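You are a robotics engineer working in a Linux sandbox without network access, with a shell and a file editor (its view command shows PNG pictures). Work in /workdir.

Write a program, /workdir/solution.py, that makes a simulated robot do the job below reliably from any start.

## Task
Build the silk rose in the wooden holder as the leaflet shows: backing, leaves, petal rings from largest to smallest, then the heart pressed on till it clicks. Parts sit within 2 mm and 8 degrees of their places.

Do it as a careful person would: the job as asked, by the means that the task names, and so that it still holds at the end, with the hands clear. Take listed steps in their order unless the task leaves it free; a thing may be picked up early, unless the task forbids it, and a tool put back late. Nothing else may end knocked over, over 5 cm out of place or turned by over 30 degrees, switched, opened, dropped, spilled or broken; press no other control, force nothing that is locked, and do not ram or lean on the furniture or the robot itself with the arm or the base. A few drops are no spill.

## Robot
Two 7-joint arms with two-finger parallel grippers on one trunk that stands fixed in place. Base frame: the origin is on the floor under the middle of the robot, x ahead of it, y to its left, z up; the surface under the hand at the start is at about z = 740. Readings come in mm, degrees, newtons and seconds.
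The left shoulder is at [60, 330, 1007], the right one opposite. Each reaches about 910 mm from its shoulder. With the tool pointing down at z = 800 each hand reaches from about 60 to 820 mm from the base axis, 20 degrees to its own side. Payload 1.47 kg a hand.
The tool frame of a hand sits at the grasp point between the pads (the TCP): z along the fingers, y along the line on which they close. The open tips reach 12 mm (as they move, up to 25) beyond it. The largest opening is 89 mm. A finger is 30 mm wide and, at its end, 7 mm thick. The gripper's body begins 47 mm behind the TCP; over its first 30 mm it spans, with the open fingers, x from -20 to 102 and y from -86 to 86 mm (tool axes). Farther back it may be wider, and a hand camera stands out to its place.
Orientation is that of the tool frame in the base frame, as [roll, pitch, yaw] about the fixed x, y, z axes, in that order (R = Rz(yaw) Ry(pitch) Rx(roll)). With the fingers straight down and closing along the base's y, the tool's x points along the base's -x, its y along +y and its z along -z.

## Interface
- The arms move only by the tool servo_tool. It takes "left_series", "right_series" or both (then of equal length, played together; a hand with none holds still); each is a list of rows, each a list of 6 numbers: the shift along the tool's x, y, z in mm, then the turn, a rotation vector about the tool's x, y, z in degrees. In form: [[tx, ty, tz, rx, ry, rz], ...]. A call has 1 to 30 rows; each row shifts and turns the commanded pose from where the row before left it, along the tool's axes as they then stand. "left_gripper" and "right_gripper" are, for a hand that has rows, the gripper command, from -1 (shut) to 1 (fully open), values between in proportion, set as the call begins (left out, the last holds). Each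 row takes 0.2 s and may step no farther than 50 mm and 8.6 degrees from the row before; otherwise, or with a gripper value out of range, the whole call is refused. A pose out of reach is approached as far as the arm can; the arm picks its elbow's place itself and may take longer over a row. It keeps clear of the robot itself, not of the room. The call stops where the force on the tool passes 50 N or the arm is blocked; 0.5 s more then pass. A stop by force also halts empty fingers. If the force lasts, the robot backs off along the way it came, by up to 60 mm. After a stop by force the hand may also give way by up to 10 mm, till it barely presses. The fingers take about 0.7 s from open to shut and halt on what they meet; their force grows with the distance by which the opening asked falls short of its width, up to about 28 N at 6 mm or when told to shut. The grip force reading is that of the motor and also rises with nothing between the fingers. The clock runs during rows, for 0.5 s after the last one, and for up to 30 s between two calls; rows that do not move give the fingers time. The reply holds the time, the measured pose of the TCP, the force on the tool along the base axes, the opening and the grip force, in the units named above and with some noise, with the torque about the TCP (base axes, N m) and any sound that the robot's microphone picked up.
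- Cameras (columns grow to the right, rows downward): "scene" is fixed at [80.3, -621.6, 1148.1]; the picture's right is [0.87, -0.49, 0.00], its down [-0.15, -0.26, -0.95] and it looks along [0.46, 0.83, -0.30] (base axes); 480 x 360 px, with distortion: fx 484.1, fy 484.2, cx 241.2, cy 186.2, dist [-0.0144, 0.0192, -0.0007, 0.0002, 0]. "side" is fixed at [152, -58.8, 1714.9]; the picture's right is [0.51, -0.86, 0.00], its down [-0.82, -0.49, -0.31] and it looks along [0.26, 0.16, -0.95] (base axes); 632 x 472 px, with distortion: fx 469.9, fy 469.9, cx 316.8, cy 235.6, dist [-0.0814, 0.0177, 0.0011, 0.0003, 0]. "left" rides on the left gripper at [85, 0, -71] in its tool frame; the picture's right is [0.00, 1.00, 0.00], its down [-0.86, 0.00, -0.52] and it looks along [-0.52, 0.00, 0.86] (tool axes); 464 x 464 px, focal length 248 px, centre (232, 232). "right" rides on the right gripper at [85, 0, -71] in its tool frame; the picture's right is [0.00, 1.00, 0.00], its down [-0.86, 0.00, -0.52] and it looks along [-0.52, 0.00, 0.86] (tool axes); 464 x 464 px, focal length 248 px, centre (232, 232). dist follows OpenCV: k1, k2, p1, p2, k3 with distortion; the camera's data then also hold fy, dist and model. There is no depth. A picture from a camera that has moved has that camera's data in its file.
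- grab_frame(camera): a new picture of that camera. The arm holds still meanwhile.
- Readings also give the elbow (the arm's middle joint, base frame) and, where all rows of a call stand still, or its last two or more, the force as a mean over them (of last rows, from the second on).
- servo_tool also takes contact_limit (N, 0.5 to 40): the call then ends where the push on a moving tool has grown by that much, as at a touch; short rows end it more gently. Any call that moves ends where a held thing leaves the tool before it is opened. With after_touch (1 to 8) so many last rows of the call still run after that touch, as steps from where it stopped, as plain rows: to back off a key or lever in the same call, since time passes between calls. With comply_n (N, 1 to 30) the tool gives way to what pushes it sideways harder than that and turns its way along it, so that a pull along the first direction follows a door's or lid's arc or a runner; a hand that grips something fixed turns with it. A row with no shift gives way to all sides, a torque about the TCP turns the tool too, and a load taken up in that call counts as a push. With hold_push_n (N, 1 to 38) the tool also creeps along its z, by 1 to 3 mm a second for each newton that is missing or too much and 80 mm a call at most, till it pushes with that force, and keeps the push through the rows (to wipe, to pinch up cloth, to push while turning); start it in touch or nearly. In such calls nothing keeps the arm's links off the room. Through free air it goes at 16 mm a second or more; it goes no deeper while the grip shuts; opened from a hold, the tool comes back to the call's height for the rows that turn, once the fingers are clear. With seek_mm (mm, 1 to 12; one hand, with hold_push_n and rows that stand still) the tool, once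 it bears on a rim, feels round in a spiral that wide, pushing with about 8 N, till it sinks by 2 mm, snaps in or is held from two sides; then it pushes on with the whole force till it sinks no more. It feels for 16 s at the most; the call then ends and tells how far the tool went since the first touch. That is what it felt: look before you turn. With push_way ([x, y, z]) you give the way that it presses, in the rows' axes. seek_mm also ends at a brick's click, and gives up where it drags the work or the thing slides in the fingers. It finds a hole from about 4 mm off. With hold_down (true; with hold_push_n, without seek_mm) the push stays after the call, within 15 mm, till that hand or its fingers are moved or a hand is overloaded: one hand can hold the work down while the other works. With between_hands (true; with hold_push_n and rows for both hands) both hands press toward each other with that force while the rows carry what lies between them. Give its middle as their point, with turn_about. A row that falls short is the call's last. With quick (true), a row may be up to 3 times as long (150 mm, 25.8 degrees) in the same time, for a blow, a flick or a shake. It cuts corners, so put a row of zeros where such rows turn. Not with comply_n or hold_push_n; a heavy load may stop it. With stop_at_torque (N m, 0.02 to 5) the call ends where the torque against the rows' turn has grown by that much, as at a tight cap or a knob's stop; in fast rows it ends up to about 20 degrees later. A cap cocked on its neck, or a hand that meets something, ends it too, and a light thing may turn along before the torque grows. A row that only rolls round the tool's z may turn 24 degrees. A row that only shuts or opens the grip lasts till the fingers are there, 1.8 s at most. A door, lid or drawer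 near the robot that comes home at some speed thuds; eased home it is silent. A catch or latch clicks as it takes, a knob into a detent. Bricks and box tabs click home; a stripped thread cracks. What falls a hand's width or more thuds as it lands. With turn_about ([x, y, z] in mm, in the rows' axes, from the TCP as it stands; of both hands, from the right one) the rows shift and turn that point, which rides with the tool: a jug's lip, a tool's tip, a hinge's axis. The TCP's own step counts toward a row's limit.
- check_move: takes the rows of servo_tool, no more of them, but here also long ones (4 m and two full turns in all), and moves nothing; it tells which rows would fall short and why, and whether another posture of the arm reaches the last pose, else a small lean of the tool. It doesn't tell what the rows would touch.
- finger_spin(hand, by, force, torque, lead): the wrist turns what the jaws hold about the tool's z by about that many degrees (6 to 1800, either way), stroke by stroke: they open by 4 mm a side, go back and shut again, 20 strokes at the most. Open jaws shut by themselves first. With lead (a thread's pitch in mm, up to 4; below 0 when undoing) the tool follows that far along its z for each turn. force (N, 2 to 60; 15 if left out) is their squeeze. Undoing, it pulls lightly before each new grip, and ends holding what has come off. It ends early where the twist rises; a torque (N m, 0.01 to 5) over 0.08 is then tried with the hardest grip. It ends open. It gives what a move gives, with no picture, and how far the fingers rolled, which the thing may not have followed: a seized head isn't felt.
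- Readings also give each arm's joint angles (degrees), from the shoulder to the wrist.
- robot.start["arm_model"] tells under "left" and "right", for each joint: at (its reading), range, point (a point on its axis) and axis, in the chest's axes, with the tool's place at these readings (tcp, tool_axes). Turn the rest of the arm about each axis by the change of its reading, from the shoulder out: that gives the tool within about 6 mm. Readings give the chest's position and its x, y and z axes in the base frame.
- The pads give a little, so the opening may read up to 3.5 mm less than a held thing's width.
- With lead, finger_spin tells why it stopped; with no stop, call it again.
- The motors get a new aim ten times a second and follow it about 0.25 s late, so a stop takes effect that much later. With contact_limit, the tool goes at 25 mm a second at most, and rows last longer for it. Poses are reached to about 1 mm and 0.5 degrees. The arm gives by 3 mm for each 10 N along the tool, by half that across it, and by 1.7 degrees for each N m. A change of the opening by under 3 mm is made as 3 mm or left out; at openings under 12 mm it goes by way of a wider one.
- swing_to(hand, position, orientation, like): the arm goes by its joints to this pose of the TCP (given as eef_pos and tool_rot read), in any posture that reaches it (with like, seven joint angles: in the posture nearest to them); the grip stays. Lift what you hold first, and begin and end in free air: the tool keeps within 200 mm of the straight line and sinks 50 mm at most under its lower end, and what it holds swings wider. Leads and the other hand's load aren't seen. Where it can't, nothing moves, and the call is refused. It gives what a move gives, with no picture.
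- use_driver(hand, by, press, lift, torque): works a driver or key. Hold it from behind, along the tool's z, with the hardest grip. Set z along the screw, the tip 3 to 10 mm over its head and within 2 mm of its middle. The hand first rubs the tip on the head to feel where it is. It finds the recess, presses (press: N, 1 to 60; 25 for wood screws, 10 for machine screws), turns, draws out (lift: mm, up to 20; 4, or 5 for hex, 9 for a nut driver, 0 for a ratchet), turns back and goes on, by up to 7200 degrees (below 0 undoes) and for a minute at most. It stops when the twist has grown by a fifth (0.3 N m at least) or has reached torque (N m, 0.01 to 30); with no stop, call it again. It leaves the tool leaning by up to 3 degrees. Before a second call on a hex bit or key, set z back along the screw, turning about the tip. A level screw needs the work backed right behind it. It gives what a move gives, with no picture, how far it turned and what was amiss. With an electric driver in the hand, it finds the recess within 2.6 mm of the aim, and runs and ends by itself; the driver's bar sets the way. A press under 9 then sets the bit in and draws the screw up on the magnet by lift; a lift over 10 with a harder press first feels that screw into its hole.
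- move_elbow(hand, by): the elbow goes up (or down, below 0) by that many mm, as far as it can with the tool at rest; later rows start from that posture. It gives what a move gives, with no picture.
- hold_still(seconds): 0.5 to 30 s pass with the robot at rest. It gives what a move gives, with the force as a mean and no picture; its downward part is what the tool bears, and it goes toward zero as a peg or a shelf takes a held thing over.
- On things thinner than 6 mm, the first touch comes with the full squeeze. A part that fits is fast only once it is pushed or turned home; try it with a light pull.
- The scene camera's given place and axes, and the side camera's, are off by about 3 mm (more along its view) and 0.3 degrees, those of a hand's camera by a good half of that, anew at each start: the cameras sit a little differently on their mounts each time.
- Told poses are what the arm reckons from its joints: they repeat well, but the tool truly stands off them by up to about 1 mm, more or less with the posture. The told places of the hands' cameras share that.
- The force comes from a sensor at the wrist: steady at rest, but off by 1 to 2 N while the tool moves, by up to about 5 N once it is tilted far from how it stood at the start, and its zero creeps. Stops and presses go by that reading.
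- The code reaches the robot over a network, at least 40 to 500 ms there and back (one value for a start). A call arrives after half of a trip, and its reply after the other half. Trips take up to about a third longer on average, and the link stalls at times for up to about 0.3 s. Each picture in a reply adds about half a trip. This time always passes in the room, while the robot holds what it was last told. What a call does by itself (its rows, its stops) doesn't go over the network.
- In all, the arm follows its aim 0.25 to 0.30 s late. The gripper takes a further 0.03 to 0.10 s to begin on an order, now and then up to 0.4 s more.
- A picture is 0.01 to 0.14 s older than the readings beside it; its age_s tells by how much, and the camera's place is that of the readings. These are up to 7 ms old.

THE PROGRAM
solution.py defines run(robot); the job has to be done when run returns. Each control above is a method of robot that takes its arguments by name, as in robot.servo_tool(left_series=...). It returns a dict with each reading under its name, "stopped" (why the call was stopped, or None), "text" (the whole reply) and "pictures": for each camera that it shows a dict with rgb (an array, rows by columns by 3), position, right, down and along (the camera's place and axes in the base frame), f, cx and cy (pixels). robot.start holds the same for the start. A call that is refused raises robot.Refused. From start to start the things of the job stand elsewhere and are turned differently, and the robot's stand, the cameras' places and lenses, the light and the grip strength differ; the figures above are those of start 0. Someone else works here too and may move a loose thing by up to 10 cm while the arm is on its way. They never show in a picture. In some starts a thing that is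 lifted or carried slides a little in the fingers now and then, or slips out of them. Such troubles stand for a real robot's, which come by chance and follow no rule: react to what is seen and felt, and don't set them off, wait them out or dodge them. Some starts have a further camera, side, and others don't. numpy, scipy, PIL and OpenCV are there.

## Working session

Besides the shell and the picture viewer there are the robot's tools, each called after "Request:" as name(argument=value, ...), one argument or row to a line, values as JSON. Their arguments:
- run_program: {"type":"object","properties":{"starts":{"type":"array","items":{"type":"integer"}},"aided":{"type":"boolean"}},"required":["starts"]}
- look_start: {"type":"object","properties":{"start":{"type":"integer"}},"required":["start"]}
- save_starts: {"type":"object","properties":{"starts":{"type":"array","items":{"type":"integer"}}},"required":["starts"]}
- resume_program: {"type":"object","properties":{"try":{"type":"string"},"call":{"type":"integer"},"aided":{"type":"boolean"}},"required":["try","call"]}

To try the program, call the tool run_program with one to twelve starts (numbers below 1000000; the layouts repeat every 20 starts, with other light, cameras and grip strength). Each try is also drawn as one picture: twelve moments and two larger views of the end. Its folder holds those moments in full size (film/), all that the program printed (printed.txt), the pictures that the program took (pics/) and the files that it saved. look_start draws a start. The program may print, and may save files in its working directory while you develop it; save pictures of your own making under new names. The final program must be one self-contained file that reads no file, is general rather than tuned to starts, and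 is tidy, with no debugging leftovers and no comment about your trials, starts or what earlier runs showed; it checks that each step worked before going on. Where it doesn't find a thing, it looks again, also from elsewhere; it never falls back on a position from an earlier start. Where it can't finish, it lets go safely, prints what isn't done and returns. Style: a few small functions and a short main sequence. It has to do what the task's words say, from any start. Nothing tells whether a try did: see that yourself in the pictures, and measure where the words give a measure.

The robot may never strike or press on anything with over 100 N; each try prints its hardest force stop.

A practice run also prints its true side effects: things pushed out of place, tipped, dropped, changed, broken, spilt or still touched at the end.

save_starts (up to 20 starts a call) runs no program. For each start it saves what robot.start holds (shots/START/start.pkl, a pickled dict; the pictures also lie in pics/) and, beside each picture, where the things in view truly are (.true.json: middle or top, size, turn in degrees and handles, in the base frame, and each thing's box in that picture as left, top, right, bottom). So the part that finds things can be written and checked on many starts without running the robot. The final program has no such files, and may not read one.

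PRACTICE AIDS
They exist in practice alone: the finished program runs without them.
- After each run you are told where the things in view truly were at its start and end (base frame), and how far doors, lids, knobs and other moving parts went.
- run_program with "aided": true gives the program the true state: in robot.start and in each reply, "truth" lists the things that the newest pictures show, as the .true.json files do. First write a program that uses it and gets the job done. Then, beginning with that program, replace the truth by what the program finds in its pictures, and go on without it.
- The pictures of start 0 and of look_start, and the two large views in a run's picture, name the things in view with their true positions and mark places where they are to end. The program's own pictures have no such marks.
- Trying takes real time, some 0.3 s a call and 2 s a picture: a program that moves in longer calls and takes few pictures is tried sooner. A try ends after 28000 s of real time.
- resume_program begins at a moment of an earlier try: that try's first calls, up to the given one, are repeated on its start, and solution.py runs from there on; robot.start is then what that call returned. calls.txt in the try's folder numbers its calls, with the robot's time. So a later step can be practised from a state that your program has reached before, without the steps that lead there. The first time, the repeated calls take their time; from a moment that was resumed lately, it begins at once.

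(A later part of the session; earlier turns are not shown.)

```bash
cd /workdir && cat build.sh && wc -l src/*.py && cat src/c_hand.py src/d_bench.py
```

```text
#!/bin/bash
cd /workdir
if [ "$1" = final ]; then cat src/[a-e]_*.py | grep -v '# DEV$' > solution.py; else cat src/[a-e]_*.py src/z_dev.py $1 > solution.py; fi
python3 -c "import ast;ast.parse(open('solution.py').read())"; wc -l solution.py; date
  160 src/a_shapes.py
  266 src/b_vision.py
  126 src/c_hand.py
  210 src/d_bench.py
  351 src/e_steps.py
   25 src/z_dev.py
 1138 total


# ---------------------------------------------------------------- the hands

def fingertips(opening):
    """How far the fingertips reach beyond the TCP; they swing on links of 55 mm."""
    return np.sqrt(55 ** 2 - (opening / 2 - 9) ** 2) - 30


class Hand:
    def __init__(self, robot, side):
        self.robot, self.side, self.sign = robot, side, 1 if side == "left" else -1
        self.shoulder = np.array([60, 330 * self.sign])
        self.gain, self.mount = 1.0, np.zeros(3)  # corrections to the camera's colours and place
        self.load, self.heard_click = None, False
        self.read(robot.start)
        view = self.view(robot.start)
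        below = [[(*self.pose[:2, 3] + (x, y), TABLE) for x in range(-40, 40, 4)] for y in range(-120, 120, 4)]
        self.gain = WOOD / np.median(view.sample(view.project(below)), axis=(0, 1))
        self.first_view = self.view(robot.start)

    def read(self, reply):
        self.pose = shift(*reply[self.side + "_eef_pos"])
        self.pose[:3, :3] = Rotation.from_euler("xyz", reply[self.side + "_tool_rot"], degrees=True).as_matrix()
        self.opening, self.joints = reply[self.side + "_opening"], reply[self.side + "_joint angles"]
        self.heard_click |= any(sound in str(reply.get("heard")) for sound in ("snap", "click"))
        self.reply = reply  # DEV
        return reply.get("stopped")

    def view(self, reply):
        picture = reply["pictures"][self.side]
        camera = shift(*picture["position"] + self.pose[:3, :3] @ self.mount)
        camera[:3, :3] = np.c_[picture["right"], picture["down"], picture["along"]]
        return View((picture["rgb"] * self.gain).astype(np.float32), camera, picture["f"],
                    np.array([picture["cx"], picture["cy"]]) - 0.5)

    def look(self):
        return self.view(self.robot.grab_frame(camera=self.side))

    def distance(self, position):
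        return norm(position[:2] - self.shoulder)

    def heading(self, pose):
        """Where the camera faces, counted without a jump over the range that the wrist can turn."""
        return self.sign * ((self.sign * (bearing(pose[:, 1]) - 90) + 50) % 360 - 50)

    def between(self, start, goal, step):
        swing = self.heading(goal) - self.heading(start)
        rest, way = rotvec(inv(turn(z=swing) @ start) @ goal), (goal - start)[:3, 3]
        count = int(max(norm(way) / step, (abs(swing) + norm(rest)) / 8)) + 1
        return [placed(turn(z=swing * t) @ start @ turn(*rest * t), start[:3, 3] + way * t)
                for t in np.arange(1, count + 1) / count]

    def servo(self, rows, opening=None, **options):
        """Plays the rows; gives why they were stopped, or None."""
        if opening is not None:
            options[self.side + "_gripper"] = min(2 * float(opening) / WIDE - 1, 1)
        for first in range(0, len(rows), 30):
            series = np.array(rows[first:first + 30], float).tolist()
            stopped = self.read(self.robot.servo_tool(**{self.side + "_series": series}, **options))
            if stopped:
                return stopped
        return None

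    def move(self, *goals, step=35, **options):
        """Goes straight from pose to pose; gives why it was stopped, or None."""
        poses = [self.pose]
        for goal in goals:
            poses += self.between(poses[-1], goal, step)
        return self.servo([[*d[:3, 3], *rotvec(d)] for d in inv(poses[:-1]) @ poses[1:]], **options)

    def at(self, goal):
        error = inv(self.pose) @ goal
        return norm(error[:3, 3]) < 6 and norm(rotvec(error)) < 4

    def go(self, *goals, **options):
        """A move that has to arrive."""
        stopped = self.move(*goals, **options)
        if stopped or not self.at(goals[-1]):
            LOG("short", PS(inv(self.pose) @ goals[-1]), goals[-1][:3, 3], self.heading(goals[-1]), self.joints)  # DEV
            raise Retry(f"the {self.side} hand did not arrive: {stopped or 'out of reach'}")

    def settle(self, goal, within=0.4):
        """Goes to the pose and trims what the arm is off by sideways."""
        self.go(goal)
        for _ in range(8):
            error = inv(self.pose) @ goal
            if norm((goal - self.pose)[:2, 3]) < within and norm(rotvec(error)) < 0.7:
                break
            self.servo([0.7 * np.r_[error[:3, 3], rotvec(error)]])

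    def back_off(self):
        """Draws the fingers back along their length, if they are down among the things."""
        if self.pose[2, 3] < TRAVEL - 10:
            self.move(self.pose @ shift(z=-40), step=15)

    def swing(self, goal):
        """Goes to the pose by the joints, into an easy posture."""
        angles = Rotation.from_matrix(goal[:3, :3]).as_euler("xyz", degrees=True)
        self.read(self.robot.swing_to(hand=self.side, position=goal[:3, 3].tolist(), orientation=angles.tolist(),
                                      like=[15, -20, -10, 135, -5, 60, -90]))

    def grip(self, opening):
        self.servo(np.zeros((4, 6)), opening)

    def unwind(self):
        """A wrist that starts at the far end of its range turns its camera outward the long way round."""
        if self.joints[6] > 90:
            self.servo([[0, 0, 0, 0, 0, 18 * self.sign]] * 15)

    def raise_elbow(self):
        """The elbow sags as the wrist turns to and fro, which costs reach."""
        for _ in range(3):
            if abs(self.joints[2]) > 45:
                self.read(self.robot.move_elbow(hand=self.side, by=150))
                LOG("elbow", self.side, self.joints, level=2)  # DEV

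    def reaches(self, tool):
        wrist, heading = apply(tool, (0, 0, -247)), self.sign * self.heading(tool)
        outward = self.sign * bearing(wrist[:2] - self.shoulder)
        nearest, widest = (190, 250) if tilt(tool) > 160 else (300, 205)
        return (30 + max(outward, 0) <= heading <= widest + min(outward + 25, 0)
                and nearest < self.distance(wrist) < 690 and wrist[0] > 190)

    def holds(self):
        return self.load is not None and abs(self.opening - self.load.width) < min(8, self.load.width / 2)


@dataclass
class Grip:
    tool: np.ndarray
    width: float
    room: float = 0.0  # between the gripper and the nearest other thing

    @property
    def opening(self):
        return min(self.width + 12, WIDE)


@dataclass
class Load:
    part: Part
    pose: np.ndarray  # in the tool frame
    width: float


def room(grip, obstacles):
    """The distance from the open gripper, taken as a few boxes, to the nearest obstacle point."""
    x, y, z = apply(inv(grip.tool), obstacles).T
    points, gap, tip = np.c_[x, abs(y), z], grip.opening / 2, fingertips(grip.width)
    boxes = [((-15, grip.width / 2, tip - 12), (15, gap + 7, tip)),  # fingertips
             ((-16, 0, tip - 38), (16, gap + 14, tip - 12)),         # fingers
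             ((-20, 0, -47), (20, max(55, gap + 42), tip - 38)),     # their links
             ((-38, 0, -150), (38, 70, -55)),                        # body
             ((20, -20, -130), (108, 20, -52)),                      # camera
             ((-55, -55, -310), (55, 55, -150))]                     # wrist
    return min(np.maximum(low - points, points - high).max(1).min() for low, high in np.array(boxes))


def grip_at(part, pose, orientation, tips):
    """The grip with the fingertips at that place, centred on what lies between the pads."""
    tool = placed(orientation, tips)
    x, y, z = apply(inv(tool) @ pose, solid(part)).T
    between = y[(abs(x) < 15) & (z < 0)]
    low, high = (between.min(), between.max()) if len(between) else (-WIDE, WIDE)
    width = min(high - low + 1, WIDE)
    return Grip(tool @ shift(y=(low + high) / 2, z=-fingertips(width)), width)


def each_leaf(pose):
    return [pose @ turn(z=120 * k) for k in range(3)]


def grips_from_above(part, pose):
    def tips(frame, x):  # an upturned ring can only be held by its rim, right at the table
        point = apply(frame, (x, 0, part.grip))
        return point if tilt(pose) < 90 else np.r_[point[:2], TABLE - 2]

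    if 30 < tilt(pose) < 150:
        middle, step = shift(*apply(pose, part.middle)[:2]), 90 if part is HEART else 180
        tools = [middle @ pointing(bearing(pose[:, 2]) + angle) for angle in range(0, 360, step)]
        return [grip_at(part, pose, tool, apply(tool, (aside, 0, -TABLE - height)))
                for height in (3, 7) for aside in (0, -8, 8) for tool in tools]
    if part is LEAVES:
        return [grip_at(part, pose, pointing(bearing(leaf[:, 0])), tips(leaf, 32)) for leaf in each_leaf(pose)]
    first, step = {1: (0, 30), 3: (30, 60), 4: (45, 90), 5: (18, 36)}[part.fold]  # a pad across two petals
    return [grip_at(part, pose, pointing(bearing(pose[:, 0]) + angle), tips(pose, 0))
            for angle in range(first, 360, step)]


def grips_to_right(part, pose):
    """Grips on a fallen part that keep the pads off the table before and after a quarter turn."""
    waist = apply(pose, (0, 0, 0 if part is BACKING else min(part.grip, 17.5)))
    if part is LEAVES:
        holds = [(apply(leaf, (30, 0, 5)), bearing(leaf[:, 0])) for leaf in each_leaf(pose)]
    elif tilt(pose) < 150:
        holds = [(waist, bearing(pose[:, 2]))]
    elif part is HEART:
        holds = [(waist, heading) for heading in range(0, 360, 30)]
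    else:
        return grips_from_above(part, pose)
    grips = []
    for waist, heading in holds:
        for tool in (pointing(heading, -55), pointing(heading + 180, 35)):
            edge = tool[:3, 0] * np.sign(tool[2, 0])
            grips.append(grip_at(part, pose, tool, waist + edge * max(0, 15 - (waist[2] - TABLE - 2) / edge[2])))
    return grips


def grips_all_round(part, pose):
    """Grips from any side and at any slant, good enough to move a part by."""
    def at(spot, tool):
        return grip_at(part, pose, tool, np.r_[spot[:2] + 6 * tool[:2, 2], TABLE + 2 + 15 * abs(tool[2, 0])])

    if part is LEAVES:  # too flat for a slant
        return [at(apply(leaf, (x, 0, 0)), pointing(bearing(leaf[:, 0]) + angle))
                for leaf in each_leaf(pose) for x in (26, 42) for angle in (0, 180)]
    return [at(apply(pose, part.middle), pointing(heading, lean))
            for lean in (0, -20, 20, 35, -40, -55) for heading in range(0, 360, 15)]


# ---------------------------------------------------------------- the bench

class Bench:
    """What is known of the table, and the moves across it."""

    def __init__(self, robot):
        self.robot, self.hands = robot, [Hand(robot, "left"), Hand(robot, "right")]
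        self.holder = shift(*np.mean([hand.pose[:2, 3] for hand in self.hands], axis=0), TABLE)  # till it is seen
        self.loose, self.built = {}, []
        self.leaflet, self.spots = np.zeros((0, 3)), np.zeros((0, 3))

    @property
    def centre(self):
        return self.holder[:2, 3]

    @property
    def clicked(self):
        return any(hand.heard_click for hand in self.hands)

    def other(self, hand):
        return self.hands[hand is self.hands[0]]

    def seat(self, part):
        return self.holder @ shift(z=RECESS + part.seat) @ turn(z=part.phase)

    def rose(self, parts):
        return together({part: self.seat(part) for part in parts})

    def obstacles(self, but, built=None):
        others = together({HOLDER: self.holder, **{p: pose for p, pose in self.loose.items() if p is not but}})
        return np.vstack([self.leaflet, self.rose(built or self.built)[::15], others[::15]])

    def find(self, views, parts, hints=()):
        return identify([view.without(self.rose(self.built)) for view in views], parts, hints)

    def route(self, hand, goal, level=TRAVEL):
        """Up to that level, across in front of the leaflet with the fingers down, and to the goal."""
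        def aloft(pose):
            return placed(pose, (*pose[:2, 3], max(pose[2, 3], level)))

        def in_front(pose):
            return placed(pointing(hand.heading(pose)), (min(pose[0, 3], front), *aloft(pose)[1:3, 3]))

        front = self.leaflet[:, 0].min(initial=np.inf) - 60
        return aloft(hand.pose), in_front(hand.pose), in_front(goal), aloft(goal), goal

    def park(self, hand):
        goal = shift(400, self.centre[1] + 430 * hand.sign, TABLE + 200) @ pointing(90 * hand.sign)
        if norm((goal - hand.pose)[:3, 3]) > 20:
            stopped = hand.move(*self.route(hand, goal))
            if not stopped and (not hand.at(goal) or hand.joints[5] < 0):  # the arm is stuck or its wrist has flipped
                LOG("swing", hand.side, hand.joints)  # DEV
                hand.swing(goal)
            if not hand.at(goal):
                raise Retry(f"the {hand.side} hand did not get out of the way")
            hand.raise_elbow()

    def travel(self, hand, goal, level=TRAVEL, **options):
        self.park(self.other(hand))
        hand.go(*self.route(hand, goal, level), **options)
        hand.raise_elbow()

    def carry(self, hand, goal):
        """Takes the load to the goal no higher than it has to, so that it can't fall far."""
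        def clear(level):
            route = self.route(hand, goal, level)
            poses = [pose for leg in zip(route[:3], route[1:]) for pose in hand.between(*leg, 10)]
            swept = np.vstack([apply(pose @ hand.load.pose, solid(hand.load.part)[::40]) for pose in poses])
            return (swept[:, 2].min() > TABLE + 12 and cKDTree(obstacles).query(swept, distance_upper_bound=20)[0].min() > 15
                    and all(room(Grip(pose, hand.opening), obstacles) > 15 for pose in poses))

        obstacles = self.obstacles(hand.load.part)
        LOG("  level", next(filter(clear, np.arange(TABLE + 40, TRAVEL, 15)), TRAVEL) - TABLE, level=2)  # DEV
        self.travel(hand, goal, next(filter(clear, np.arange(TABLE + 40, TRAVEL, 15)), TRAVEL), step=25)

    def overviews(self):
        """Gives a growing list of views of the whole table."""
        views = []
        for ahead, height in ((-20, 340), (110, 400), (-120, 400)):
            for hand in self.hands:
                for aside in (80, 350):
                    eye = shift(self.centre[0] + ahead, self.centre[1] + aside * hand.sign, TABLE + height)
                    self.travel(hand, eye @ pointing(90 * hand.sign, -20) @ shift(*-CAMERA), opening=WIDE)
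                    views.append(hand.look())
            yield views

    def survey(self):
        """Finds the loose parts, the leaflet and the table's edge; looks from more places if a part is missing."""
        wanted = [part for part in KIT if part not in self.built]
        for views in self.overviews():
            self.loose = self.find(views, wanted)
            self.leaflet, self.spots = find_leaflet(views, self.holder), table_spots(views, self.holder)
            LOG("survey", [(p.name[:8], at[:2, 3], round(tilt(at)), round(SCORES[p], 2).item()) for p, at in self.loose.items()], level=2)  # DEV
            LOG("survey", "missing", [p.name for p in wanted if p not in self.loose], "low %.2f" % min([SCORES[p] for p in self.loose], default=0), "leaflet", self.leaflet[[0, 39]].ravel() if len(self.leaflet) else None, len(self.spots))  # DEV
            if len(self.loose) == len(wanted):
                return

    def free_spots(self, part, near):
        """Places on the table with room round them, the handiest first."""
        gaps = cKDTree(self.obstacles(part, KIT)[:, :2]).query(self.spots[:, :2])[0] - part.radius
        return self.spots[np.argsort(norm(self.spots[:, :2] - near[:2], axis=1) + 30 * np.maximum(45 - gaps, 0))]

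    def hand_for(self, part):
        """The nearer hand, minding that it should reach the holder too."""
        if part not in self.loose:
            raise Retry(f"the {part.name} was not found")
        return min(self.hands, key=lambda hand: hand.distance(self.loose[part][:3, 3])
                   + 400 * (hand.distance(self.holder[:3, 3]) > REACH))

    def ranked(self, hand, part, grips, least=-np.inf, built=None):
        """The grips that the hand reaches and that have that much room, the roomiest and handiest first."""
        obstacles = self.obstacles(part, built)
        grips = [Grip(g.tool, g.width, room(g, obstacles)) for g in grips if hand.reaches(g.tool)]
        return sorted((g for g in grips if g.room > least),
                      key=lambda g: abs(abs(hand.heading(g.tool)) - 110) / 50 + g.width / 4 - min(g.room, 12))
```

```bash
cd /workdir && cat src/e_steps.py src/z_dev.py; cat dev/drops.py; cat dev/ed.py dev/last.sh dev/resume.py
```

```text
# ---------------------------------------------------------------- the steps

def find_holder(bench):
    for hand in bench.hands:
        hand.unwind()
    for views in chain([[hand.first_view for hand in bench.hands]], bench.overviews()):
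        for view in views:
            for pose in identify([view], [HOLDER]).values():
                bench.holder = shift(*pose[:2, 3], TABLE)
                LOG("holder", PS(bench.holder), SCORES[HOLDER], [h.joints for h in bench.hands])  # DEV
                return
    raise Retry("the holder was not found")


def calibrate(bench, hand):
    """Finds where the camera sits on the hand, from views of the holder with the wrist turned."""
    holder, shots = bench.holder, []
    for heading, ahead in ((90, 60), (45, 0), (135, 0), (225, 0)):
        goal = holder @ shift(z=85) @ pointing(heading * hand.sign) @ shift(x=-ahead)
        hand.go(goal) if shots else bench.travel(hand, goal)
        shots.append((hand.look(), hand.pose[:3, :3]))
    for reach in (10, 8, 6, 4, 3, 2, 2):
        rows = []
        for view, axes in shots:
            points, normals, gaps, _ = edges(view, HOLDER, holder, reach)
            slope = pull(view, points, normals)
            rows.append(np.c_[slope[:, :2], -slope @ axes, gaps] / np.hypot(1, 2 * gaps / reach)[:, None])
        step = np.linalg.lstsq(np.vstack(rows)[:, :5], np.vstack(rows)[:, 5], rcond=None)[0]
        holder, hand.mount = shift(*step[:2]) @ holder, hand.mount + step[2:]
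        for view, axes in shots:
            view.camera[:3, 3] += axes @ step[2:]
    views = [view for view, _ in shots]
    if match(views, HOLDER, holder) < 0.4:
        hand.mount = np.zeros(3)
        raise Retry("the holder was not seen well enough")
    bench.holder = square_to_tabs(views, holder)
    LOG("cal", hand.side, hand.mount, PS(bench.holder), "%.2f" % match(views, HOLDER, holder))  # DEV


def inspect(bench, hand, part):
    """Looks at a loose part closely from two sides."""
    middle = apply(bench.loose[part], part.middle)
    grips = bench.ranked(hand, part, grips_from_above(BACKING, shift(*middle)))
    if not grips:
        raise Retry(f"the {part.name} is out of reach")
    across = [g for g in grips if abs(hand.heading(g.tool) - hand.heading(grips[0].tool)) > 80]
    views = []
    for grip in across[:1] + grips[:1]:
        bench.travel(hand, placed(grip.tool, (*grip.tool[:2, 3], TRAVEL)), opening=WIDE)
        views.append(hand.look())
    near = [p for p, at in bench.loose.items() if norm((at - bench.loose[part])[:2, 3]) < 120]
    found = bench.find(views, near, [(part.colour, middle, 2 * part.radius)])
    if part not in found:
        raise Retry(f"the {part.name} is no longer where it was")
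    LOG(part.name, PS(found[part]), "%.2f" % SCORES[part], "moved %.0f" % norm((found[part] - bench.loose[part])[:2, 3]), TR(part))  # DEV
    bench.loose.update(found)


def confirm(hand, part, pose):
    if vacated(hand.look(), part, pose):
        raise Retry(f"the {part.name} has moved")


def take(bench, hand, part, grip):
    """Takes the part with that grip and lifts it off the table."""
    pose = bench.loose[part]
    bench.travel(hand, grip.tool @ shift(z=-70), opening=grip.opening)
    hand.settle(grip.tool @ shift(z=-25), within=0.8)
    confirm(hand, part, pose)
    if hand.move(grip.tool, step=5, contact_limit=4) and (inv(hand.pose) @ grip.tool)[2, 3] > 3:
        raise Retry(f"the fingers met something on the way to the {part.name}")
    confirm(hand, part, pose)
    hand.load = Load(part, inv(hand.pose) @ pose, grip.width)
    hand.grip(0)
    LOG("  grip", hand.side, "head %.0f room %.0f width %.1f" % (hand.heading(grip.tool), grip.room, grip.width), hand.opening)  # DEV
    if not hand.holds():
        release(hand)
        raise Retry(f"the fingers missed the {part.name}")
    hand.load.width = hand.opening
    del bench.loose[part]
    lift_clear(bench, hand)


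def lift_clear(bench, hand):
    """Lifts the load off the table; one that lies under the rose is first drawn out from there."""
    def clear(tool):
        load = apply(tool @ hand.load.pose, hand.load.part.points[::40])
        return (overhead.query(load[:, :2])[0].min() > 5
                and all(room(Grip(shift(z=z) @ tool, hand.opening), fixed) > 0 for z in (0, 20, 40)))

    fixed = np.vstack([bench.holder[:3, 3], bench.rose(bench.built)[::15], bench.leaflet])
    overhead, outward = cKDTree(fixed[:, :2]), bearing(hand.pose[:2, 3] - bench.centre)
    tools = [shift(*polar(r, np.radians(outward + angle), 0)) @ hand.pose
             for r in range(0, 80, 10) for angle in (0, 30, -30, 60, -60, 90, -90)]
    tool = next(filter(clear, tools), tools[0])
    if tool is not tools[0]:
        LOG("  draw", (tool - hand.pose)[:2, 3])  # DEV
        hand.go(shift(z=4) @ hand.pose, shift(z=4) @ tool, step=10)
    hand.go(shift(z=20) @ tool, step=10)


def release(hand, by=10):
    """Opens the fingers a little and draws them back."""
    hand.load = None
    hand.grip(hand.opening + by)
    hand.back_off()


def watch_load(hand):
    """Sees how the part sits in the fingers; gives the view."""
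    view, load = hand.look(), hand.load
    pose = fit([view], load.part, hand.pose @ load.pose, (5, 3, 3, 5, 5, 30), (10, 10, 8, 6, 4, 4, 3, 3, 2, 2))
    LOG("  held", PS(inv(hand.pose @ load.pose) @ pose), "%.2f" % match([view], load.part, pose), hand.opening, PS(pose), TR(load.part))  # DEV
    if not hand.holds() or match([view], load.part, pose) < 0.3:
        raise Retry(f"the {load.part.name} has slipped")
    load.pose = inv(hand.pose) @ pose
    return view


def lay_down(bench, hand, near, orientations, next_grips=None):
    """Sets the load on the table, with the tool turned one of those ways, where it and a next grip have room."""
    part, held = hand.load.part, hand.load.pose
    obstacles, best = bench.obstacles(part), Grip(None, 0)
    for spot, way in product(bench.free_spots(part, near), orientations):
        grip = Grip(resting(part, spot, way @ held) @ inv(held), hand.opening)
        if best.room < 15 and hand.reaches(grip.tool):
            grip.room = room(grip, obstacles)
            if next_grips:
                later = [room(g, obstacles) - 8 for g in next_grips(part, grip.tool @ held) if hand.reaches(g.tool)]
                grip.room = min(grip.room, max(later, default=0))
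            best = max(best, grip, key=lambda grip: grip.room)
    if best.tool is None:
        raise Retry(f"there is no room to put the {part.name} down")
    bench.carry(hand, shift(z=20) @ best.tool)
    hand.move(shift(z=-4) @ best.tool, step=2, contact_limit=3)
    LOG("  laid", PS(hand.pose @ held), "head %.0f room %.0f" % (hand.heading(best.tool), best.room), (hand.pose - best.tool)[2, 3].round(1))  # DEV
    bench.loose[part] = hand.pose @ held
    release(hand)


def move_aside(bench, hand, part):
    """Moves a part to open table, if need be with the other hand or a slanting grip."""
    pose = bench.loose[part]
    for least, kind, hand in product((2, 0, -3, -6), (grips_from_above, grips_all_round), (hand, bench.other(hand))):
        for grip in bench.ranked(hand, part, kind(part, pose), least):
            LOG("  aside", kind.__name__, "lean %.0f" % (180 - tilt(grip.tool)))  # DEV
            take(bench, hand, part, grip)
            return lay_down(bench, hand, pose[:3, 3], [hand.pose])
    raise Retry(f"there is no room to grip the {part.name}")


def clear_away(bench, part):
    """Moves a part aside if the growing rose would cover it or keep the fingers from it."""
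    hand = bench.hand_for(part)
    pose = bench.loose[part]
    gap = cKDTree(bench.rose(KIT)[::15, :2]).query(apply(pose, part.points[::15])[:, :2])[0].min()
    if gap < 12 or gap < 60 and not bench.ranked(hand, part, grips_from_above(part, pose), 8, KIT):
        LOG("clear away", part.name, round(gap))  # DEV
        inspect(bench, hand, part)
        move_aside(bench, hand, part)


def stand_up(bench, hand):
    """Turns the load as near to upright as the table lets the hand lean, and sets it down."""
    leans = range(-int(np.clip(42 + hand.load.part.radius, 58, 82)), 39)
    lean = min(leans, key=lambda lean: tilt(pointing(0, lean) @ hand.load.pose))
    lay_down(bench, hand, hand.pose[:3, 3], [pointing(hand.sign * heading, lean) for heading in (110, 60, 160)])


def fetch(bench, part):
    """Gives a hand that holds the part upright and reaches the holder."""
    for _ in range(6):
        hand = bench.hand_for(part)
        inspect(bench, hand, part)
        pose = bench.loose[part]
        fallen = tilt(pose) > 30
        righting = bench.ranked(hand, part, grips_to_right(part, pose), 7) if fallen else []
        grips = righting or bench.ranked(hand, part, grips_from_above(part, pose), 2)
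        if not grips:
            move_aside(bench, hand, part)
            continue
        take(bench, hand, part, grips[0])
        if righting:
            stand_up(bench, hand)
        elif fallen:  # lay it so that the arm can get at it
            ways = [pointing(hand.sign * heading) for heading in (130, 80, 180, 40, 230)]
            lay_down(bench, hand, pose[:3, 3], ways, grips_to_right)
        elif hand.distance(bench.centre) > REACH:  # pass it to the other hand
            lay_down(bench, hand, apply(bench.holder, (-150, 0, 0)), [hand.pose])
        else:
            return hand
    raise Retry(f"the {part.name} does not stay upright")


def aim(bench, hand):
    """The tool pose that has the load in its place, from one picture of both the load and the holder."""
    part = hand.load.part
    count = part.fold if part.fold > 1 else 12
    seat = min((bench.seat(part) @ turn(z=360 * k / count) for k in range(count)),
               key=lambda seat: abs(hand.heading(seat @ inv(hand.load.pose)) - 110 * hand.sign))
    over = pointing(hand.heading(seat @ inv(hand.load.pose)))
    bench.carry(hand, shift(*seat[:2, 3], TRAVEL) @ over @ shift(x=-CAMERA[0] - 20 * (part is LEAVES)))
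    view = watch_load(hand)
    if part is BACKING:
        seat[:2, 3] = fit([view], HOLDER, bench.holder, (3, 3, 0.01, 0.01, 0.01, 0.01))[:2, 3]
    else:
        seat[:2, 3] = find_post(view, apply(bench.holder, (0, 0, RECESS + POST)))[:2]
    LOG("  aim", (seat - bench.holder)[:2, 3])  # DEV
    tool = seat @ inv(hand.load.pose)
    if tilt(tool) < 170:
        raise Retry(f"the {part.name} sits askew in the fingers")
    return tool


def lower(hand, tool, spread):
    """Lowers the load at the aim, then round about it; tells whether it has gone in."""
    entry = 3 if hand.load.part is BACKING else POST - hand.load.part.seat  # where a miss would stop it
    for x, y, z in [(0, 0, entry + 4), *polar(spread, np.radians([0, 180, 60, 240, 120, 300]), entry + 4)]:
        hand.settle(shift(x, y, z) @ tool)
        hand.move(shift(z=-z) @ hand.pose, step=2, contact_limit=3)
        LOG("  lowered", (hand.pose - tool)[:3, 3], "entry", entry, hand.reply[hand.side + "_force"])  # DEV
        if not hand.holds():
            raise Retry(f"the {hand.load.part.name} has slipped")
        if (hand.pose - tool)[2, 3] < max(entry / 2, entry - 4):
            return True
    return False


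def check_seat(bench, hand, part):
    """Sees from above that the part is on the post; gives its seat and how far it is turned from it."""
    bench.travel(hand, shift(*bench.centre, TRAVEL) @ pointing(hand.heading(hand.pose)) @ shift(x=-CAMERA[0]))
    view, seat = hand.look(), bench.seat(part)
    LOG("    after", TR(part))  # DEV
    seat[:2, 3] = find_post(view, apply(bench.holder, (0, 0, RECESS + POST)))[:2]
    return seat, find_rim(view, part, seat)


def turn_back(bench, hand, part, seat, angle, height):
    """Pinches the petal tips of a ring that has spun on the post, with the TCP at that height, and turns it back."""
    pose = seat @ turn(z=angle)
    ways = [pointing(bearing(pose[:, 1]) + 360 * k / part.fold) for k in range(part.fold)]
    grip = min((grip_at(part, pose, way, apply(pose, (0, 0, part.grip))) for way in ways),
               key=lambda grip: abs(hand.heading(grip.tool) - 130 * hand.sign))
    pinch = placed(grip.tool, (*grip.tool[:2, 3], height))
    bench.travel(hand, shift(z=10) @ pinch, opening=grip.width + 7)
    hand.settle(shift(z=6) @ pinch)
    hand.move(pinch, step=2, contact_limit=4)
    LOG("  turn back", angle, "%.1f" % grip.width, hand.opening, (hand.pose - pinch)[:3, 3], hand.reply[hand.side + "_force"])  # DEV
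    hand.grip(grip.width - 2)
    LOG("  turn back", hand.opening, (hand.pose - pinch)[:3, 3], hand.reply[hand.side + "_force"], hand.reply[hand.side + "_finger_force"])  # DEV
    hand.move(shift(z=2.5) @ hand.pose)
    hand.move(seat @ inv(pose) @ hand.pose)
    release(hand)


def set_on(bench, hand):
    """Brings the load into the recess or over the post and lets go; gives the TCP's height there."""
    for spread in (1.2, 1.8, 2.6):
        tool = aim(bench, hand)
        hand.go(placed(tool, (*tool[:2, 3], TRAVEL)))
        if lower(hand, tool, spread):
            hand.look(); LOG("   ", TR(hand.load.part))  # DEV
            height = hand.pose[2, 3]
            hand.move(shift(z=0.5) @ hand.pose)
            hand.grip(hand.opening + 3.2)  # the pads still guide it as it drops
            release(hand, 6)
            return height
    raise Retry(f"the {hand.load.part.name} does not go into its place")


def mount(bench, part):
    if part in bench.loose:
        hand = fetch(bench, part)
        height = set_on(bench, hand)
    else:  # it may have slipped into its place
        hand, height = min(bench.hands, key=lambda hand: hand.distance(bench.centre)), None
    if part is HEART:
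        press_heart(bench, hand)
    else:
        seat, angle = check_seat(bench, hand, part)
        for _ in range(3):
            if height and part in RINGS[:4] and abs(angle) > 5:  # the smaller rings lie too deep for the pads
                turn_back(bench, hand, part, seat, angle, height)
                seat, angle = check_seat(bench, hand, part)
    bench.built.append(part)


def press_heart(bench, hand):
    """Presses ever harder till the heart clicks, and undoes the arm's sideways give as it goes."""
    top = bench.seat(HEART) @ shift(z=33 + fingertips(0)) @ pointing(110 * hand.sign)
    bench.travel(hand, shift(z=20) @ top, opening=0)
    hand.settle(shift(z=20) @ top)
    hand.move(shift(z=-25) @ hand.pose, step=1, contact_limit=2)
    touch = hand.pose
    if abs(touch[2, 3] - top[2, 3]) > 4:
        raise Retry("the heart does not stand on the post")
    for force in range(5, 39, 3):
        rows = [[*(inv(hand.pose) @ touch)[:2, 3], 0, 0, 0, 0], *np.zeros((4, 6))]
        hand.servo(rows, hold_push_n=force, hold_down=True)
        if bench.clicked:
            break
    LOG("pressed", force, (touch - top)[:3, 3], (hand.pose - top)[:3, 3])  # DEV
    hand.back_off()
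    if not bench.clicked:
        raise Retry("the heart has not clicked")


def free_hands(bench):
    """Puts down what is held and takes both hands up and aside."""
    for hand in bench.hands:
        hand.back_off()
        if hand.load:
            hand.grip(0)
            if hand.opening > 2:
                lay_down(bench, hand, hand.pose[:3, 3], [hand.pose])
        hand.load = None
    for hand in bench.hands:
        bench.park(hand)


def persist(step, bench, *args):
    """Does the step; after any trouble it looks the table over and begins the step anew."""
    for attempt in range(12):
        try:
            if attempt:
                free_hands(bench)
                bench.survey()
            if not attempt: SAVE(bench)  # DEV
            step(bench, *args)
            return True
        except (Retry, bench.robot.Refused) as trouble:
            print(f"{step.__name__}: {trouble}")
            LOG("RETRY", step.__name__, trouble)  # DEV
    return False


def run(robot):
    robot = Spy(robot)  # DEV
    bench = Bench(robot)
    built = (persist(find_holder, bench)
             and all(persist(calibrate, bench, hand) for hand in bench.hands)
             and persist(Bench.survey, bench)
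             and all(persist(clear_away, bench, part) for part in RINGS + [HEART])
             and all(persist(mount, bench, part) for part in KIT))
    if not built:
        print("Not done:", ", ".join(part.name for part in KIT if part not in bench.built))
    if not persist(free_hands, bench):
        print("Not done: taking the hands clear")
    LOG("DONE", built)  # DEV
SCORES = {}  # DEV
LEVEL = 1  # DEV
TRUTH = {}  # DEV
import sys; OUT = sys.stdout  # DEV
def LOG(*a, level=1):  # DEV
    if level <= LEVEL: print("[%d]" % Spy.n, *a, file=OUT, flush=True)  # DEV
np.set_printoptions(suppress=True, precision=1, linewidth=200)  # DEV
class Spy:  # DEV
    n = 0  # DEV
    def __init__(s, r): s.r, s.start, s.Refused = r, r.start, r.Refused; globals()["OUT"] = open("log.txt", "w")  # DEV
    def __getattr__(s, name):  # DEV
        def call(**kw):  # DEV
            Spy.n += 1  # DEV
            rep = getattr(s.r, name)(**kw)  # DEV
            for t in rep.get("truth") or []: TRUTH[t["name"]] = (t["centre"], t["yaw"], t["tilt"], t["foot_top_z"])  # DEV
            extra = [l for l in rep["text"].split("\n") if not l.startswith(("time", "left", "right", "chest", "taken"))]  # DEV
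            extra = [e[:110] for e in extra if "as much as was asked" not in e]  # DEV
            if extra: LOG("   !", extra)  # DEV
            return rep  # DEV
        return call  # DEV
def TR(p): return [v for k, v in TRUTH.items() if k == p.name or k.endswith(" " + p.name)]  # DEV
def PS(T): return "%s yaw %.1f tilt %.1f" % (T[:3, 3], bearing(T[:, 0]), tilt(T))  # DEV
def SAVE(bench):  # DEV
    import pickle  # DEV
    pickle.dump(dict(holder=bench.holder, centre=bench.centre, leaflet=bench.leaflet, spots=bench.spots, loose={p.name: a for p, a in bench.loose.items()}, built=[p.name for p in bench.built], hands=[(h.gain, h.mount) for h in bench.hands]), open("state_%d.pkl" % Spy.n, "wb"))  # DEV
import random
class Spy(Spy):
    def __getattr__(s, name):
        plain = super().__getattr__(name)
        if name != "servo_tool": return plain
        def call(**kw):
            side = "left" if "left_series" in kw else "right"
            hand = HANDS.get(side); rows = kw[side + "_series"]
            if hand and hand.load and hand.holds() and hand.load.part not in DROPPED and len(rows) >= 4 and "contact_limit" not in kw and np.abs(np.array(rows)[:, :2]).sum() > 40 and RNG.random() < 0.5:
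                k = max(RNG.randint(2, len(rows)), RNG.randint(2, len(rows))); DROPPED.append(hand.load.part)
                rep = plain(**{side + "_series": rows[:k]})
                plain(**{side + "_series": [[0] * 6] * 2, side + "_gripper": min(1, 2 * (hand.opening + 30) / 89 - 1)})
                rep = dict(plain(**{side + "_series": [[0] * 6] * 3, side + "_gripper": -1}))
                LOG("DROP", hand.load.part.name, rep[side + "_eef_pos"], rep[side + "_opening"])
                rep["stopped"] = "dropped"
                return rep
            return plain(**kw)
        return call
HANDS, DROPPED, RNG = {}, [], random.Random()
_init = Hand.__init__
def init(self, robot, side):
    _init(self, robot, side); HANDS[side] = self; RNG.seed(int(robot.start["pictures"]["left"]["rgb"].sum()))
Hand.__init__ = init
def sub(f,a,b):
    f='/workdir/src/'+f; s=open(f).read(); assert s.count(a)==1,(f,a,s.count(a)); open(f,'w').write(s.replace(a,b))
def block(f,start,end,new):
    f='/workdir/src/'+f; s=open(f).read(); i=s.index(start); j=s.index(end,i+1) if end else len(s); open(f,'w').write(s[:i]+new+s[j:])
A,B,C,D,E='a_shapes.py','b_vision.py','c_hand.py','d_bench.py','e_steps.py'
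#!/bin/bash
d=${1:-$(ls -d /workdir/runs/* | tail -1)}; echo $d
grep -v "stops so far: [0-9]*, the hardest at [0-9]* N'\]" $d/log.txt | cut -c1-200
# usage: resume.py RUN.START STATECALL body.py  -> builds solution.py whose run restores the bench and runs the body
import sys,pickle,base64,subprocess,textwrap
from pic import rundir
d=pickle.load(open(rundir(sys.argv[1])+f'/state_{sys.argv[2]}.pkl','rb'))
open('/tmp/extra.py','w').write(f'''
def run(robot):
    import pickle, base64
    robot = Spy(robot); Spy.n = {sys.argv[4] if len(sys.argv)>4 else sys.argv[2]}
    d = pickle.loads(base64.b64decode({base64.b64encode(pickle.dumps(d))!r}))
    names = {{p.name: p for p in KIT}}
    bench = Bench.__new__(Bench); bench.hands = []; bench.robot = robot
    for side, (gain, mnt) in zip(("left", "right"), d.pop("hands")):
        h = Hand.__new__(Hand); h.robot, h.side, h.sign, h.gain, h.mount, h.load = robot, side, 1 if side == "left" else -1, gain, mnt, None
        h.shoulder, h.heard_click = np.array([60, 330 * h.sign]), False; h.read(robot.start); bench.hands.append(h)
    d.pop('centre'); bench.__dict__.update(d)
    bench.loose = {{names[k]: v for k, v in d["loose"].items()}}; bench.built = [names[k] for k in d["built"]]
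'''+textwrap.indent(open(sys.argv[3]).read(),'    '))
subprocess.run(['/workdir/build.sh','/tmp/extra.py'])
```

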